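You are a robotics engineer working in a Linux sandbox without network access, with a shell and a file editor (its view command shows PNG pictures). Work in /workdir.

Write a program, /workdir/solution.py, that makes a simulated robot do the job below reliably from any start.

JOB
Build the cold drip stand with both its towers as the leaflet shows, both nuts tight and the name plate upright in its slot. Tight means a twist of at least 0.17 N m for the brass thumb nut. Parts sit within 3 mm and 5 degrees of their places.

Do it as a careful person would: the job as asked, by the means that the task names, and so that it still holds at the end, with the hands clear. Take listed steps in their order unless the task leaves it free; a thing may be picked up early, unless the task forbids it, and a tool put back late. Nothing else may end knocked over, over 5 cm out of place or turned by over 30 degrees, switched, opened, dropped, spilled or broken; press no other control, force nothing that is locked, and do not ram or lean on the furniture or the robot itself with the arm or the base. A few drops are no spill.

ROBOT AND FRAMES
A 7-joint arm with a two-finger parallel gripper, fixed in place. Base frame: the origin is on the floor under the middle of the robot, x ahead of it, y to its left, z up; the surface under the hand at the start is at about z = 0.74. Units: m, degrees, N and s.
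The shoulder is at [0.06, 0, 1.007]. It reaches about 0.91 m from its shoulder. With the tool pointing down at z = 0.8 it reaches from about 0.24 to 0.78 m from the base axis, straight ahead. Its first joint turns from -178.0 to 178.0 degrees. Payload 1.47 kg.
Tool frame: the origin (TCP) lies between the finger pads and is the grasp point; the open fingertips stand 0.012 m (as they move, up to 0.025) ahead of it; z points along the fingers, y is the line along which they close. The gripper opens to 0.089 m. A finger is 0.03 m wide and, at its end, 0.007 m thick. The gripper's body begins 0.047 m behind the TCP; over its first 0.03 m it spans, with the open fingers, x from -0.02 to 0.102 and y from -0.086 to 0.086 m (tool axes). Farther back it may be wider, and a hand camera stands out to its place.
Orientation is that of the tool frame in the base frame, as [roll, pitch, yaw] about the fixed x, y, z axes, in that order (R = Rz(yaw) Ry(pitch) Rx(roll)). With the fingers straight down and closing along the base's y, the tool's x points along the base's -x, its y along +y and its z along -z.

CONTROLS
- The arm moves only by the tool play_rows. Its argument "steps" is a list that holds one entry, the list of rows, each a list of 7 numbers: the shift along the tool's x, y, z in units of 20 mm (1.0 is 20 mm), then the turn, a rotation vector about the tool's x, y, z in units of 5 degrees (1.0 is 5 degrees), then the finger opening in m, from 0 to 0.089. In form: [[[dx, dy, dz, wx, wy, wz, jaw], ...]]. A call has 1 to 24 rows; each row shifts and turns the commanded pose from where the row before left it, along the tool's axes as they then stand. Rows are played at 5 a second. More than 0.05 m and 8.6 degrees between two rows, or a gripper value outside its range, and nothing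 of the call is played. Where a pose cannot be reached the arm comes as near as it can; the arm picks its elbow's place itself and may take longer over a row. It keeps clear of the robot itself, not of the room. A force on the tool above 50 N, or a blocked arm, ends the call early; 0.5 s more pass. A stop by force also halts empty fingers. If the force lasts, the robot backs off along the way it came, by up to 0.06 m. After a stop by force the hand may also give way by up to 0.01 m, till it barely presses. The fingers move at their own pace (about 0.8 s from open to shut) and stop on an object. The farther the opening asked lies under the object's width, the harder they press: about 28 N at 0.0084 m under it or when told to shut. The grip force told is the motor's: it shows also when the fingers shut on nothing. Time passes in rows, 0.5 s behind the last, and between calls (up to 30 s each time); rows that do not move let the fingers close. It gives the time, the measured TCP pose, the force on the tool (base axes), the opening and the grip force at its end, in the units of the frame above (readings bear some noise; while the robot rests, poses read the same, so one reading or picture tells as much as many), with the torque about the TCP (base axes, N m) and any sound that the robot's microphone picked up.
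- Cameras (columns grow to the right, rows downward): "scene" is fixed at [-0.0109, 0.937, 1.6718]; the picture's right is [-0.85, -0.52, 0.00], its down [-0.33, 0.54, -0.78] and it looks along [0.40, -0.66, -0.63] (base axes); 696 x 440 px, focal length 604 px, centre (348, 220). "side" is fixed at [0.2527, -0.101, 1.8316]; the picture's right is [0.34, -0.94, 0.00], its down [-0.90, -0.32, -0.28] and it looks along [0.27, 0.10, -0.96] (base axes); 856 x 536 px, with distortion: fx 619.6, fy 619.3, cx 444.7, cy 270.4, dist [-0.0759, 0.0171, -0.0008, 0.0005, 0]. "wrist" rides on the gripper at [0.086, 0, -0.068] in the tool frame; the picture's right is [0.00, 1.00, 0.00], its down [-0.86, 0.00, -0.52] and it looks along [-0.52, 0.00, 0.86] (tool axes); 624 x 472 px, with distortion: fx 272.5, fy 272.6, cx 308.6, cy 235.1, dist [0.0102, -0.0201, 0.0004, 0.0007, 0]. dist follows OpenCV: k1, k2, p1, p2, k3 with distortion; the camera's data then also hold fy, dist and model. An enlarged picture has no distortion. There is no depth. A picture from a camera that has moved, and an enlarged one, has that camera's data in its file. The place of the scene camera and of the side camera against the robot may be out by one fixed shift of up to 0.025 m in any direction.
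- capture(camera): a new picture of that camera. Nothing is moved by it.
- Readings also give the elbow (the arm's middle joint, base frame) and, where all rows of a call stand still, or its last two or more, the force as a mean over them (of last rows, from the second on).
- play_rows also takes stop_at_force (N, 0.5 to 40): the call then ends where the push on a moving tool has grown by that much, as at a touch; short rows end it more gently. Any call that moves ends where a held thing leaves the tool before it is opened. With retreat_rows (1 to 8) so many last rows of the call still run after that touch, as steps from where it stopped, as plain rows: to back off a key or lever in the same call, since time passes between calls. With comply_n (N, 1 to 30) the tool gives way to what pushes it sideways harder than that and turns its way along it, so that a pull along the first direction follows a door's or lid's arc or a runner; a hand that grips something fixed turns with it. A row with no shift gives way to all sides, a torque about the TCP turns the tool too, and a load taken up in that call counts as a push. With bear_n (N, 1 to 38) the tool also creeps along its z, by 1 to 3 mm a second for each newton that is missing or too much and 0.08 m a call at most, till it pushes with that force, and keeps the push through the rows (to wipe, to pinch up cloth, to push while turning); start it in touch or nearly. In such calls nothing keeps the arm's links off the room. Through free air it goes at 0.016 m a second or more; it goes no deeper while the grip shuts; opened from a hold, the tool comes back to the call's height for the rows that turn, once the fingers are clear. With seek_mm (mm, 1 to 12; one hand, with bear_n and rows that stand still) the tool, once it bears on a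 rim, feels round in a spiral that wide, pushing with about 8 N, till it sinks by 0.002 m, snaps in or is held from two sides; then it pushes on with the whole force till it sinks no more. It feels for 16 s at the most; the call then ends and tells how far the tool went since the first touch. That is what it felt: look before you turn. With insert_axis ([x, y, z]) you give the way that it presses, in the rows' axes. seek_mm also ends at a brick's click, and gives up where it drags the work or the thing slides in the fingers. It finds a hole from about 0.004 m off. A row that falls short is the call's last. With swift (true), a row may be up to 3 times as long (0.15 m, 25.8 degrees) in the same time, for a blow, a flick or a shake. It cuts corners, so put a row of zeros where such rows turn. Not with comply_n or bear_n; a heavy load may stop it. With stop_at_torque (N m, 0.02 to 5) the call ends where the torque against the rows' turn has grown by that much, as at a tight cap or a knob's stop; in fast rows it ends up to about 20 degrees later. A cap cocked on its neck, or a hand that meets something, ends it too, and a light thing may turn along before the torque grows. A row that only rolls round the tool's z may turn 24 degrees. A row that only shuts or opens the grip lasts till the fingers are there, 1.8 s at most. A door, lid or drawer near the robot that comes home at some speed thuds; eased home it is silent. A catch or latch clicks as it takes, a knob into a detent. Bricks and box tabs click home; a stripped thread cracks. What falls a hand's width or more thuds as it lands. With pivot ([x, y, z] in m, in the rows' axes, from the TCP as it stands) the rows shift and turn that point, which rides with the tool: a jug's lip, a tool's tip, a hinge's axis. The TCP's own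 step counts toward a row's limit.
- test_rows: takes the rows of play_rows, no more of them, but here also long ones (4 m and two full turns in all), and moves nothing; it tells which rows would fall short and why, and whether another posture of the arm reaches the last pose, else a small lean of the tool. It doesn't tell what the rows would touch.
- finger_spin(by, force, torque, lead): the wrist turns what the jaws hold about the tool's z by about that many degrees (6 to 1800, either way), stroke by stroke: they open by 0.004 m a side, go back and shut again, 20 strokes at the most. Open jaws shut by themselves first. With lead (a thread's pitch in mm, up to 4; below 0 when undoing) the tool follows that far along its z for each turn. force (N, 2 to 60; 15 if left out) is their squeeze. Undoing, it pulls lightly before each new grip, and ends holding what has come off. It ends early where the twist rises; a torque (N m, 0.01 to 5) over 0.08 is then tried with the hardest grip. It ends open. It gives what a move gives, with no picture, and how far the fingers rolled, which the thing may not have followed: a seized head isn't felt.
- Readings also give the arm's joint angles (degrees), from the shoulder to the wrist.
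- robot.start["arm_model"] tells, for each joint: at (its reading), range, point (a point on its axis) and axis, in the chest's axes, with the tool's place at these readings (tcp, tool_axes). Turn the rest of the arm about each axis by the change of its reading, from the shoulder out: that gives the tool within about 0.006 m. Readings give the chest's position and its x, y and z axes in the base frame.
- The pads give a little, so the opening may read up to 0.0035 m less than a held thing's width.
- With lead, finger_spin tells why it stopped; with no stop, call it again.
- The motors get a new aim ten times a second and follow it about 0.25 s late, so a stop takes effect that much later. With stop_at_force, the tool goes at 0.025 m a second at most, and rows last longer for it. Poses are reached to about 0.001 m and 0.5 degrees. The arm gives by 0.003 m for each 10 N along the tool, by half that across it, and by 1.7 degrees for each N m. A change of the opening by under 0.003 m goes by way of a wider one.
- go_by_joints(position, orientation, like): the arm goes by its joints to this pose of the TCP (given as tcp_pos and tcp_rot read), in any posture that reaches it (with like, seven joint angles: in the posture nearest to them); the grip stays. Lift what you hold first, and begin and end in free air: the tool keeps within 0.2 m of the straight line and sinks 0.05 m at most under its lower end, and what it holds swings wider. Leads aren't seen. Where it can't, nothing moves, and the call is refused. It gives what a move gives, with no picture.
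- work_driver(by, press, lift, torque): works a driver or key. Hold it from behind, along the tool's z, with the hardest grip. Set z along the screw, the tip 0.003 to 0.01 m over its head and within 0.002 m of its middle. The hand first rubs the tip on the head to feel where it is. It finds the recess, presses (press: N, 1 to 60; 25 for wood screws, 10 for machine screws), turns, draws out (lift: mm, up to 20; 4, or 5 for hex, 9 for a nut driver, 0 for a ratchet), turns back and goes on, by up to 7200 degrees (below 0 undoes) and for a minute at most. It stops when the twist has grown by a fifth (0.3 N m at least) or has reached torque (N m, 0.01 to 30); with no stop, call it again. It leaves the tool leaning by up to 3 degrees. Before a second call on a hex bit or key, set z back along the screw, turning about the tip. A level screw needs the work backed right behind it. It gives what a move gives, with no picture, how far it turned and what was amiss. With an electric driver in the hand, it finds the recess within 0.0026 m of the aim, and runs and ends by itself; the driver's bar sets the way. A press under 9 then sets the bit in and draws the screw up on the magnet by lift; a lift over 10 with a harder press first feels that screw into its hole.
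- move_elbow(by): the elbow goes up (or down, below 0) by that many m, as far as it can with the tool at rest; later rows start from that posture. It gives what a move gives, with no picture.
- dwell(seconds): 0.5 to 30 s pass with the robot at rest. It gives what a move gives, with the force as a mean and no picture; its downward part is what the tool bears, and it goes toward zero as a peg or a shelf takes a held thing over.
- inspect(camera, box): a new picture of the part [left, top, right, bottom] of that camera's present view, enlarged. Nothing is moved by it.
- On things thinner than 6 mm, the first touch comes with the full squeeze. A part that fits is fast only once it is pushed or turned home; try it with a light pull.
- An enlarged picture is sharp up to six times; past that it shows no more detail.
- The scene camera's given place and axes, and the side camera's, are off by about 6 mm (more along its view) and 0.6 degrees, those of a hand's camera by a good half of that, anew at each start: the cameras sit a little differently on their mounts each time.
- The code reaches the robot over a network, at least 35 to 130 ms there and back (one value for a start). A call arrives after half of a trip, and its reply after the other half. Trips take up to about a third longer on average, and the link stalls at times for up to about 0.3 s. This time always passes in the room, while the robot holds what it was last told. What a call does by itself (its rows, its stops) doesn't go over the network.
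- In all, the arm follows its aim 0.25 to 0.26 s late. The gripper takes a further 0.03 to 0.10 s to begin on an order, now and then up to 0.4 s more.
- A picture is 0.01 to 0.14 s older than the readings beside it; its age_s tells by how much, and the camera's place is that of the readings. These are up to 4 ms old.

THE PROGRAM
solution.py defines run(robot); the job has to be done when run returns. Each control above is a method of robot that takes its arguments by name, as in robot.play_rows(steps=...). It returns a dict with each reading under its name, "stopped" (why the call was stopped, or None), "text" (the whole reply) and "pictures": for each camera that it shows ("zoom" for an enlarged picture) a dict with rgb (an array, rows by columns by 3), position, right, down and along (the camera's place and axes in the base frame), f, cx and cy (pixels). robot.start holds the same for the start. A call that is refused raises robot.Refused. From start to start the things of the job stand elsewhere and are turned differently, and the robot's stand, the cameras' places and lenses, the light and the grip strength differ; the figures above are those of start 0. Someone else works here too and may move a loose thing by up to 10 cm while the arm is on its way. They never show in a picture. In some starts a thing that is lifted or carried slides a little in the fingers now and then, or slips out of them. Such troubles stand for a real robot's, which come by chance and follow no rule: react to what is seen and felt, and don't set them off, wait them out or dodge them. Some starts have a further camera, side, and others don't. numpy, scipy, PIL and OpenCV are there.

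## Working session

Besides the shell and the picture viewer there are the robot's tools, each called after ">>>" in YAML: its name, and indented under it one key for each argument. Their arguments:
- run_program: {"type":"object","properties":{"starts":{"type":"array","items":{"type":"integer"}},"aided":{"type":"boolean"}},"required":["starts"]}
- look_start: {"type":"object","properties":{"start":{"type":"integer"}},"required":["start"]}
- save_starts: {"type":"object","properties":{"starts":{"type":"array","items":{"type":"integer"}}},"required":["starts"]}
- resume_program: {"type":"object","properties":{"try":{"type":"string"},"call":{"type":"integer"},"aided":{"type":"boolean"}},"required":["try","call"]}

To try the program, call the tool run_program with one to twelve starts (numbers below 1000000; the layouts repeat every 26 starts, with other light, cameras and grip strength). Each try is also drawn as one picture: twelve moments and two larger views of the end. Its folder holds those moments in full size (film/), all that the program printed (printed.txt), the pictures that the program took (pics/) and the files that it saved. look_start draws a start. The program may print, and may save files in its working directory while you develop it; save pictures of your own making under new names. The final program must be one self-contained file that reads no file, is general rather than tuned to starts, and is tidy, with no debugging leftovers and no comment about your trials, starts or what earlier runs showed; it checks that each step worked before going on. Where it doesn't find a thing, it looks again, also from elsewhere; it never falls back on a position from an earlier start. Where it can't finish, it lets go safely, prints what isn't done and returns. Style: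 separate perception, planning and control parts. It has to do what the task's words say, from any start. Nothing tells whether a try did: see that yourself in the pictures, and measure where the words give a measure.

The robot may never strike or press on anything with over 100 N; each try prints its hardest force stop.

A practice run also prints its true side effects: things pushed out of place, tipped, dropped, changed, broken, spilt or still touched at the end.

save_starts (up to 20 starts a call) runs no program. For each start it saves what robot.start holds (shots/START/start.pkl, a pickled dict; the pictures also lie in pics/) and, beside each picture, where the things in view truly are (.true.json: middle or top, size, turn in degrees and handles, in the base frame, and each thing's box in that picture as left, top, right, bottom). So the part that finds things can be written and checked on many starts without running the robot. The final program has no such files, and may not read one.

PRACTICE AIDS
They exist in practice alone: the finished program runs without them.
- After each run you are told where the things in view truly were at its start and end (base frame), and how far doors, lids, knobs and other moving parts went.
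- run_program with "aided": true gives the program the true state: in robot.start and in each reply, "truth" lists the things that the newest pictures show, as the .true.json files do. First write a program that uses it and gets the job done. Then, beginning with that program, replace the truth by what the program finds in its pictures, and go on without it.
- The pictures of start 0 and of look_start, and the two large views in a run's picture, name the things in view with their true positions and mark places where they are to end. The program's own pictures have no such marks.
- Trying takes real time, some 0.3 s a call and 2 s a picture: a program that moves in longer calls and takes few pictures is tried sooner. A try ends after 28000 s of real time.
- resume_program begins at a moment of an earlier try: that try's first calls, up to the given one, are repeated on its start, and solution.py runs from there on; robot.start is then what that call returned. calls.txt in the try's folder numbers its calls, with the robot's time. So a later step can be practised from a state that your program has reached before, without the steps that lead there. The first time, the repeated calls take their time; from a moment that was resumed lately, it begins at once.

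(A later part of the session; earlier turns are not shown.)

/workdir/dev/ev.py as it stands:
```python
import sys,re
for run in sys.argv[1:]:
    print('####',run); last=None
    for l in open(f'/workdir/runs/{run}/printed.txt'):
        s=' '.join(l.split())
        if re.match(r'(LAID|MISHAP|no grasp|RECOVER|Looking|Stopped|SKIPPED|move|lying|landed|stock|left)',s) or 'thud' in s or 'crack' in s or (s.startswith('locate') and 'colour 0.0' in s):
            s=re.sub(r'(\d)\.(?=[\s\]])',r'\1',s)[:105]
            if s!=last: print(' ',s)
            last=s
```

```bash
cd /workdir; python3 dev/ev.py 023_start{41,16,20,23,24,12} | grep -v "stock\|tilt 0 " | cut -c1-100; python3 dev/st.py 023 | tail -11
```

```text
#### 023_start41
  LAID plate
  LAID spreader disc [648.89 -85.17 749.71] tilt 138
  LAID thumb nut [329.68 495.16 751.45] tilt 90
  RECOVER
  lying carafe [ 24.9 548.8 777.7] bottom 0.1 hue 0.1 0.88/0 0.52/180 0.29/90 0.28/91 0.27/92 0.26/9
  lying name plate [ 36.3 556.4 745.9] bottom -0.4 hue 1.1 0.24/89 0.14/3 0.14/3 0.13/92 0.10/3 0.10
  lying spreader disc [ 42.5 550.4 751 ] bottom 0.6 hue 3.3 -0.06/141 -0.06/141 -0.06/140 -0.06/176 
  lying thumb nut [329.4 495.4 752.7] bottom 0.8 hue 1.0 0.60/91 0.60/91 0.42/83 0.42/82 0.41/94 0.4
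  lying name plate [328.5 471.9 745.2] bottom -1.2 hue 2.0 0.07/90 0.06/89 0.02/92 0.02/89 0.00/86 -
  lying spreader disc [333.1 503.9 750.3] bottom -1.0 hue 2.0 0.26/134 0.25/135 0.23/134 0.23/134 0.
  landed name plate 0.27 [ 0 12 -0.1] tilt 5
  lying name plate [582 384.4 744.6] bottom -1.9 hue 0.6 0.83/95 0.83/91 0.82/96 0.82/96 0.79/87 0.7
  lying spreader disc [583.9 404.5 747.4] bottom -1.3 hue 0.9 0.39/179 0.37/139 0.36/136 0.34/137 0.
  lying spreader disc [674.1 45.6 750.5] bottom -0.2 hue 0.3 0.92/135 0.91/135 0.91/136 0.91/135 0.4
  move thumb nut [335 489 752] tilt 90 [ 0.56 61.11 70.93 30 -0 ] -> [ 0.59 56.3 90.33 30 -0 ]
  locate thumb nut [335.5 489.1] shift 0.6 score 0.68 colour 0.0
  move name plate [566 384 745] tilt 90 [ 0.65 36.09 -34.67 0 -0 ] -> [ 0.6 66.79 89.52 0 -0 ]
  locate name plate [564.3 383.9] shift 1.7 score 0.79 colour 0.0
  move name plate [316 543 745] tilt 90 [ 0.6 67.4 88.7 -28 -0 ] -> [ 0.58 68.97 -91.95 62 -0 ]
  locate name plate [315.4 544.3] shift 1.4 score 0.94 colour 0.0
  LAID over seat carafe
  Looking again: let go on purpose.
  lying carafe [397.7 506.1 778.1] bottom -1.3 hue 2.6 -0.15/4 -0.16/91 -0.17/92 -0.17/90 -0.18/91 -
  lying spreader disc [386.6 502.9 749.5] bottom -1.0 hue 2.0 0.28/136 0.26/6 0.23/135 0.23/134 0.21
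  lying thumb nut [385.7 494.9 752.1] bottom 0.4 hue 0.9 0.69/89 0.69/90 0.68/90 0.68/90 0.46/82 0.4
  landed carafe 0.72 [-0.4 -0.2 0.4] tilt 0
  lying spreader disc [674 45.6 750.8] bottom 0.2 hue 0.3 0.92/136 0.92/136 0.91/136 0.91/136 0.41/1
  move thumb nut [392 491 752] tilt 90 [ 0.59 56.99 89.94 -15 -0 ] -> [ 0.6 62 -91.66 65 -0 ]
  locate thumb nut [392.8 490.3] shift 0.6 score 0.88 colour 0.0
  LAID over seat shelf
  Looking again: let go on purpose.
  landed shelf 0.83 [-0.3 2.1 -0.1] tilt 1
  lying spreader disc [674 45.6 750.5] bottom -0.2 hue 0.3 0.92/136 0.91/135 0.91/136 0.79/140 0.43/
  LAID over seat brew glass
  Looking again: let go on purpose.
  landed brew glass 0.60 [-0.9 -0.4 0.6] tilt 0
  lying spreader disc [674.1 45.7 750.4] bottom -0.4 hue 0.3 0.92/135 0.92/136 0.40/177 0.33/3 -2.60
  Looking again: the spreader disc can't be reached.
  landed spreader disc 0.21 [ 1.2 -0.9 17.3] tilt 7
  lying spreader disc [674 45.7 750.3] bottom -0.4 hue 0.3 0.92/136 0.92/136 0.92/135 0.91/136 0.39/
  Looking again: the spreader disc can't be reached.
  landed spreader disc 0.23 [ 1.9 0.6 18.4] tilt 8
  lying spreader disc [674 45.6 750.2] bottom -0.5 hue 0.3 0.92/136 0.92/136 0.92/136 0.41/177 0.30/
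  Looking again: the spreader disc can't be reached.
  landed spreader disc 0.22 [ 2 0.7 18.1] tilt 7
  lying spreader disc [674 45.7 750.3] bottom -0.5 hue 0.3 0.92/135 0.91/136 0.44/176 0.34/2 -2.55/1
  Looking again: the spreader disc can't be reached.
  Stopped: the spreader disc can't be reached.
  left ['spreader disc', 'drip valve', 'drip valve', 'water tank', 'water tank', 'tank lid', 'tank l
#### 023_start16
  LAID plate
  LAID spreader disc [460.23 147.45 749.98] tilt 138
  LAID thumb nut [144.93 464.6 751.7 ] tilt 90
  RECOVER
  lying name plate [476.1 101.3 757.2] bottom -1.7 hue 0.8 0.23/4 0.23/4 0.20/94 0.20/91 0.19/1 0.19
  lying spreader disc [487.8 111 747.7] bottom -1.2 hue 0.2 0.91/1 0.52/136 0.51/171 0.51/138 0.50/1
  lying thumb nut [143.3 461.6 752.2] bottom 0.2 hue 1.2 0.59/86 0.58/86 0.57/86 0.49/85 0.46/85 0.4
  lying thumb nut [187.3 426.9 750.4] bottom -2.0 hue 3.5 -0.07/63 -0.08/62 -0.14/3 -0.18/51 -0.19/5
  lying name plate [144 437.5 745.5] bottom -1.4 hue 2.0 0.09/89 0.08/89 0.07/90 0.03/91 -0.01/87 -0
  lying name plate [211.1 439.8 745.1] bottom -0.3 hue 0.2 0.88/89 0.88/89 0.87/92 0.87/92 0.87/90 0
  lying thumb nut [143.1 461.6 751.4] bottom -0.7 hue 1.1 0.58/85 0.57/84 0.56/85 0.47/85 0.46/5 0.4
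  move name plate [224 430 745] tilt 90 [ 0.47 72.28 -107.92 0 -0 ] -> [ 0.42 61.76 -91.43 0 -0 ]
  locate name plate [224.9 430.3] shift 0.5 score 0.86 colour 0.0
  move name plate [282 358 745] tilt 90 [ 0.42 61.24 89.16 -28 -0 ] -> [ 0.47 96 -92.44 62 -0 ]
  locate name plate [281.8 359 ] shift 0.8 score 0.94 colour 0.0
  LAID over seat column
  Looking again: let go on purpose.
  lying thumb nut [143.3 461.6 751.7] bottom -0.3 hue 1.2 0.57/86 0.56/86 0.56/85 0.47/95 0.47/85 0.
  lying column [147.7 459.6 790.5] bottom 2.1 hue 3.1 -0.16/178 -0.18/1 -0.20/91 -0.21/92 -0.22/91 -
  landed column 0.66 [-0.1 0.3 0 ] tilt 0
  LAID over seat thumb nut
  Looking again: let go on purpose.
  lying thumb nut [143.2 461.7 751.8] bottom -0.2 hue 1.2 0.58/85 0.57/86 0.57/86 0.47/92 0.45/94 0.
  landed thumb nut 0.91 [-0.3 1.8 5.2] tilt 1
  move thumb nut [137 465 752] tilt 90 [ 0.47 79.29 -108.07 -15 -0 ] -> [ 0.52 98.16 -91.9 65 -0 ]
  locate thumb nut [135.7 466.3] shift 1.8 score 0.79 colour 0.0
  LAID over seat filter basket
  Looking again: let go on purpose.
  landed filter basket 0.90 [-1.3 -0.2 -0.1] tilt 1
  Stopped: .
  left ['water tank', 'water tank', 'tank lid', 'tank lid']
#### 023_start20
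  LAID plate
  LAID spreader disc [602.76 -4.79 750.31] tilt 138
  LAID thumb nut [115.04 518.69 751.63] tilt 90
  RECOVER
  landed name plate 0.26 [-0.2 11.4 -1.7] tilt 2
  lying thumb nut [640.1 70.9 750.3] bottom -1.8 hue 3.8 -0.23/82 -0.24/99 -0.25/84 -0.25/99 -0.26/4
  lying name plate [623.5 69.8 745.3] bottom -0.9 hue 1.9 0.14/90 0.13/90 0.11/92 0.08/94 0.04/98 0.
  lying spreader disc [626.4 65.2 750.1] bottom -0.6 hue 0.3 0.92/136 0.92/136 0.92/136 0.91/136 0.9
  lying thumb nut [264.5 198 751.6] bottom -0.2 hue 3.6 0.01/89 0.00/88 -0.03/87 -0.05/91 -0.06/91 -
  lying name plate [261.1 185.2 744.4] bottom -1.3 hue 0.3 0.90/92 0.90/92 0.90/92 0.89/90 0.88/89 0
  move name plate [275 195 745] tilt 90 [ 0.27 42.78 -7.75 0 -0 ] -> [ 0.38 22.78 -90.76 0 -0 ]
  locate name plate [274 194.8] shift 0.8 score 0.76 colour 0.0
  move name plate [415 125 745] tilt 90 [ 0.38 23.72 88.08 -28 -0 ] -> [ 0.46 1.15 92.44 62 -0 ]
  locate name plate [414.8 124.7] shift 0.9 score 0.92 colour 0.0
  LAID over seat column
  Looking again: let go on purpose.
  landed column 0.64 [-0.1 0.8 0.9] tilt 0
  lying thumb nut [640.1 70.8 750.8] bottom -1.3 hue 3.8 -0.26/84 -0.26/48 -0.27/82 -0.27/51 -0.27/9
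  lying spreader disc [626.4 65 750.5] bottom -0.3 hue 0.3 0.92/135 0.92/135 0.91/135 0.86/140 0.85/
  lying thumb nut [115.4 520.1 752.8] bottom 1.0 hue 1.2 0.62/91 0.61/92 0.60/92 0.44/93 0.40/53 0.4
  LAID over seat thumb nut
  Looking again: let go on purpose.
  landed thumb nut 0.91 [0.1 2.4 5.7] tilt 0
  lying thumb nut [635 75.5 751.1] bottom -1.4 hue 3.8 -0.24/98 -0.25/84 -0.26/83 -0.26/47 -0.27/50 
  lying spreader disc [626.4 65.1 750.2] bottom -0.5 hue 0.3 0.92/135 0.92/135 0.92/135 0.92/135 0.8
  lying thumb nut [115.6 520 752.2] bottom 0.3 hue 1.0 0.62/91 0.61/91 0.61/92 0.44/92 0.42/3 0.41/5
  move thumb nut [123 516 752] tilt 90 [ 0.52 84.21 70.15 -15 -0 ] -> [ 0.52 85.8 -91.91 65 -0 ]
  locate thumb nut [124.2 516.3] shift 1.2 score 0.88 colour 0.0
  Looking again: the brew glass isn't where it was.
  lying brew glass [344.7 749.8 774.8] bottom 0.7 hue 0.1 0.68/0 0.39/179 0.20/89 0.19/90 0.18/90 0.
  lying spreader disc [345.1 750.7 748.3] bottom -1.0 hue 1.4 0.42/172 0.30/142 0.29/142 0.28/139 0.
  lying spreader disc [626.5 65 750.3] bottom -0.5 hue 0.3 0.92/135 0.92/135 0.91/136 0.91/135 0.91/
  LAID over seat filter basket
  Looking again: let go on purpose.
  landed filter basket 0.89 [-1.6 -0.5 0.4] tilt 0
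  lying spreader disc [626.3 65.2 750.5] bottom -0.2 hue 0.3 0.92/135 0.92/135 0.92/135 0.91/135 0.9
  move spreader disc [629 70 757] tilt 138 [ 0.57 6.59 -126.89 -28 -0 ] -> [ 0.56 1.95 92.34 52 -0 ]
  locate spreader disc [629.9 70.4] shift 1.2 score 0.66 colour 0.0
  Stopped: .
  left ['water tank', 'water tank', 'tank lid', 'tank lid']
#### 023_start23
  LAID plate
  LAID spreader disc [116.91 499.41 750.24] tilt 138
  LAID thumb nut [182.24 404.25 751.45] tilt 90
  RECOVER
  lying name plate [ 92.9 491 744.8] bottom -1.0 hue 1.7 0.13/88 0.11/96 0.09/89 0.09/94 0.08/95 0.0
  lying spreader disc [100.9 506.2 747.8] bottom -1.1 hue 0.4 0.89/1 0.52/170 0.51/134 0.50/138 0.50
  lying thumb nut [183 404.2 752.1] bottom 0.1 hue 0.8 0.61/86 0.61/85 0.47/96 0.47/55 0.47/85 0.47/
  lying name plate [169.3 384.4 744.9] bottom -1.5 hue 2.0 0.06/86 0.04/91 0.02/97 0.02/93 0.00/2 0.
  landed name plate 0.37 [-0.7 1.5 8 ] tilt 2
  lying name plate [282.5 564.5 744.8] bottom -0.7 hue 0.1 0.88/89 0.88/92 0.88/92 0.88/90 0.85/92 0
  move name plate [296 555 745] tilt 90 [ 0.61 69.54 77.14 -28 -0 ] -> [ 0.52 67.31 -92.15 62 -0 ]
  locate name plate [295.5 556 ] shift 1.0 score 0.96 colour 0.0
  LAID over seat column
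  Looking again: let go on purpose.
  lying thumb nut [183.2 404.3 752.4] bottom 0.4 hue 0.8 0.62/86 0.61/85 0.54/85 0.49/6 0.48/85 0.47
  lying column [189 401.1 789.8] bottom 1.4 hue 3.1 -0.15/178 -0.16/1 -0.23/88 -0.24/91 -0.26/88 -0.
  landed column 0.64 [ 0.2 -0.2 -0.1] tilt 0
  LAID over seat thumb nut
  Looking again: let go on purpose.
  lying thumb nut [183.1 404.4 752 ] bottom -0.0 hue 0.8 0.61/85 0.61/86 0.50/85 0.49/50 0.49/96 0.4
  landed thumb nut 0.89 [0.2 1.8 5.2] tilt 1
  move thumb nut [177 408 752] tilt 90 [ 0.42 72.5 -108.22 -15 -0 ] -> [ 0.38 54.18 -92.66 65 -0 ]
  locate thumb nut [176.2 409.8] shift 1.9 score 0.86 colour 0.0
  LAID over seat filter basket
  Looking again: let go on purpose.
  landed filter basket 0.89 [ 0 0.6 -0.2] tilt 1
  Stopped: .
  left ['water tank', 'water tank', 'tank lid', 'tank lid']
#### 023_start24
  LAID plate
  LAID spreader disc [330.82 274.31 749.79] tilt 138
  LAID thumb nut [492.66 193.68 751.7 ] tilt 90
  RECOVER
  lying name plate [371 217.1 745.6] bottom -0.1 hue 1.7 0.22/90 0.16/96 0.12/2 0.11/90 0.11/85 0.10
  lying spreader disc [356.7 212.5 750.1] bottom -0.3 hue 0.6 0.90/136 0.90/137 0.90/136 0.90/136 0.
  lying thumb nut [497.1 195.5 751.5] bottom -0.7 hue 1.3 0.55/94 0.55/94 0.52/94 0.45/81 0.43/50 0.
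  lying name plate [476.1 205.1 745.6] bottom -1.0 hue 1.9 0.05/89 0.05/90 0.04/88 0.03/93 0.02/93 0
  landed name plate 0.30 [ 2.1 -0.4 0 ] tilt 11
  lying name plate [ 641.9 -220.2 744.5] bottom -0.8 hue 0.2 0.88/91 0.86/94 0.85/94 0.85/94 0.73/90
  move name plate [ 651 -234 745] tilt 90 [ 0.62 -20.45 145.38 -15 -0 ] -> [ 0.61 -56.78 91.58 65 -0
  locate name plate [ 651.3 -233.9] shift 0.3 score 0.95 colour 0.0
  LAID over seat carafe
  Looking again: let go on purpose.
  lying carafe [368.8 208.7 778.4] bottom 0.1 hue 2.5 -0.07/2 -0.07/92 -0.08/91 -0.08/175 -0.09/91 -
  lying spreader disc [356.6 212.4 750 ] bottom -0.2 hue 0.9 0.90/137 0.90/137 0.90/137 0.90/137 0.9
  lying carafe [506.6 215.7 778.1] bottom 0.4 hue 2.6 -0.11/180 -0.13/91 -0.13/91 -0.14/2 -0.14/90 -
  lying thumb nut [497.2 195.6 751.9] bottom -0.1 hue 1.1 0.58/93 0.57/93 0.55/94 0.53/94 0.47/80 0.
  landed carafe 0.69 [ 0 -0.3 0.1] tilt 0
  LAID over seat shelf
  Looking again: let go on purpose.
  lying shelf [343.9 180.8 764.5] bottom -1.1 hue 3.1 -0.17/16 -0.17/2 -0.18/19 -0.18/11 -0.18/13 -0
  lying spreader disc [356.6 212.5 750.4] bottom 0.0 hue 0.7 0.91/136 0.91/136 0.91/136 0.91/136 0.7
  lying shelf [467 225.1 759.8] bottom -0.8 hue 3.0 -0.26/6 -0.26/6 -0.26/22 -0.26/1 -0.26/6 -0.26/6
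  lying thumb nut [496.9 195.5 751.7] bottom -0.3 hue 1.2 0.59/93 0.59/93 0.58/92 0.53/91 0.45/81 0.
  landed shelf 0.83 [-0.6 -0.7 -0.3] tilt 1
  move thumb nut [498 187 752] tilt 90 [ 0.48 24.42 71.54 -15 -0 ] -> [ 0.47 26.17 -92.11 65 -0 ]
  locate thumb nut [497.9 186.6] shift 0.4 score 0.88 colour 0.0
  LAID over seat brew glass
  Looking again: let go on purpose.
  lying brew glass [355.6 219.5 773.6] bottom -0.9 hue 0.7 0.20/1 0.20/178 0.09/90 0.07/91 0.06/94 0
  lying spreader disc [356.6 212.5 749.9] bottom -0.5 hue 0.6 0.91/136 0.91/136 0.91/136 0.91/136 0.
  landed brew glass 0.62 [-0.9 0 0.5] tilt 0
  Looking again: the brew glass isn't where it was.
  lying brew glass [ 619.6 -345.3 772.6] bottom -1.6 hue 0.2 0.74/1 0.25/179 0.15/89 0.15/90 0.14/91
  lying spreader disc [356.8 212.4 750.2] bottom -0.3 hue 0.6 0.91/136 0.91/137 0.91/136 0.91/136 0.
  move spreader disc [354 217 757] tilt 138 [ 0.37 35.67 -97.45 -28 -0 ] -> [ 0.39 39.67 -93.37 52 -
  locate spreader disc [354.3 217.5] shift 0.3 score 0.57 colour 0.0
  Stopped: .
  left ['water tank', 'water tank', 'tank lid', 'tank lid']
#### 023_start12
  LAID plate
  LAID spreader disc [610.64 141.21 750.24] tilt 138
  LAID thumb nut [610.71 61.35 751.3 ] tilt 90
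  RECOVER
  lying name plate [602.9 200.7 743.6] bottom -2.2 hue 1.7 0.14/91 0.11/91 0.10/87 0.10/97 0.09/95 0
  lying spreader disc [620.8 195.5 748.4] bottom -0.5 hue 0.2 0.92/1 0.60/172 0.57/135 0.56/134 0.55
  lying thumb nut [611.3 61.3 753 ] bottom 1.1 hue 0.9 0.60/88 0.47/50 0.43/55 0.42/53 0.42/57 0.42/
  lying name plate [604.2 81.5 746.1] bottom 0.5 hue 1.9 0.11/92 0.11/91 0.08/92 0.08/92 0.04/93 0.0
  landed name plate 0.18 [-0.4 12 0.2] tilt 4
  lying name plate [ 86.5 538.7 745.3] bottom -1.5 hue 0.3 0.88/95 0.88/95 0.83/84 0.82/84 0.73/93 0
  move name plate [ 96 553 745] tilt 90 [ 0.53 87.7 149.99 15 -0 ] -> [ 0.59 39.58 -89.02 15 -0 ]
  locate name plate [ 95.5 552.2] shift 0.9 score 0.94 colour 0.0
  move name plate [501 397 745] tilt 90 [ 0.59 39.85 -89 -28 -0 ] -> [ 0.41 2.07 92.73 62 -0 ]
  locate name plate [500.3 397.1] shift 0.6 score 0.87 colour 0.0
  LAID over seat column
  Looking again: let go on purpose.
  landed column 0.63 [ 0.1 -0.3 0.3] tilt 0
  lying thumb nut [611.3 61.2 753.3] bottom 1.5 hue 0.9 0.59/89 0.58/90 0.48/51 0.47/51 0.46/52 0.45
  LAID over seat thumb nut
  Looking again: let go on purpose.
  lying thumb nut [611.4 61.3 753 ] bottom 1.2 hue 0.8 0.59/89 0.59/89 0.46/50 0.44/52 0.43/53 0.43/
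  landed thumb nut 0.87 [-0 -0.2 5.4] tilt 0
  move thumb nut [613 69 752] tilt 90 [ 0.55 5.99 -107.67 -15 -0 ] -> [ 0.55 4.61 91.8 65 -0 ]
  locate thumb nut [613.2 69.9] shift 1.1 score 0.90 colour 0.0
  LAID over seat filter basket
  Looking again: let go on purpose.
  landed filter basket 0.89 [-2.4 -0.8 -0.2] tilt 1
  Stopped: .
  left ['water tank', 'water tank', 'tank lid', 'tank lid']
023_start12  |023_start16  |023_start20  |023_start23  |023_start24  |023_start41  |
kind  n  [seat xy, step xy, held-vs-rest xy, seen-vs-held xy, retried, seek] mean / std
plate   6 [-0.08  0.18 -0.08  0.18 -0.03  0.11 -0.05  0.08  0.83  0.83] [0.89 0.3  0.89 0.3  1.51 0.32 0.81 0.24]
carafe  12 [-0.01  0.19 -0.01  0.19  0.06 -0.04 -0.07  0.23  0.08  0.08] [0.42 0.42 0.42 0.42 0.7  0.4  0.35 0.24]
column  12 [ 0.19 -0.22  0.19 -0.22  0.07  0.39  0.13 -0.62  0.    0.  ] [0.53 0.39 0.53 0.39 0.34 0.3  0.54 0.4 ]
shelf   6 [-0.25  0.08 -0.25  0.08 -0.11  0.54 -0.14 -0.45  0.    0.  ] [0.35 0.89 0.35 0.89 0.41 0.75 0.22 0.24]
nut     12 [ 0.87  0.84  0.87  0.84  0.18  0.96  0.69 -0.12  0.17  0.08] [3.86 0.98 3.86 0.98 0.36 0.94 4.17 0.28]
glass   12 [ 0.1   0.25  0.1   0.25 -0.21  0.58  0.31 -0.33  0.08  0.08] [0.37 0.56 0.37 0.56 0.63 0.88 0.91 0.62]
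basket  12 [ 0.39  0.03  0.29 -0.22 -0.23  0.47  0.57 -0.54  0.    0.  ] [0.44 0.35 0.6  0.71 0.66 0.3  1.04 0.58]
disc    11 [ 0.63 -0.08  0.29 -0.09  0.05  0.12  0.25 -0.21  0.18  0.  ] [1.42 1.29 1.18 1.14 0.5  0.4  1.51 1.31]
valve   10 [ 0.25 -0.17 -0.1  -0.21 -0.2   0.35  0.28 -0.48  0.    0.  ] [0.39 0.21 0.52 0.4  0.34 0.4  0.53 0.44]
```

```bash
cd /workdir; ls; wc -l src/*.py; cat build.py
```

```text
build.py
dev
mont.py
pics
runs
shots
solution.py
src
src_v1
src_v3
start0
  448 src/a_data.py
  476 src/b_perception.py
  385 src/c_planning.py
  172 src/d_control.py
  370 src/e_job.py
 1851 total
"""build.py | build.py dev [state=FILE] [extra=FILE] [spin=1]"""
import sys,glob,re
text=''.join(open(f).read() for f in sorted(glob.glob('/workdir/src/[a-e]_*.py')))
opt=dict(a.split('=') for a in sys.argv[2:])
if len(sys.argv)>1 and sys.argv[1]=='dev':
    text+=open('/workdir/dev/hooks.py').read()
    if 'state' in opt:
        text+='DEV_STATE = %r\nDEV_RESUME = %r\n'%(open(opt['state'],'rb').read(),'mishap' if 'state_m' in opt['state'] else 'step')
    if 'spin' in opt: text+='DEV_SKIP = False\n'
    if 'extra' in opt: text+=open(opt['extra']).read()
else:
    text=''.join(l for l in text.splitlines(True) if not l.rstrip().endswith('# DEV'))
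compile(text,'solution.py','exec')
open('/workdir/solution.py','w').write(text)
```

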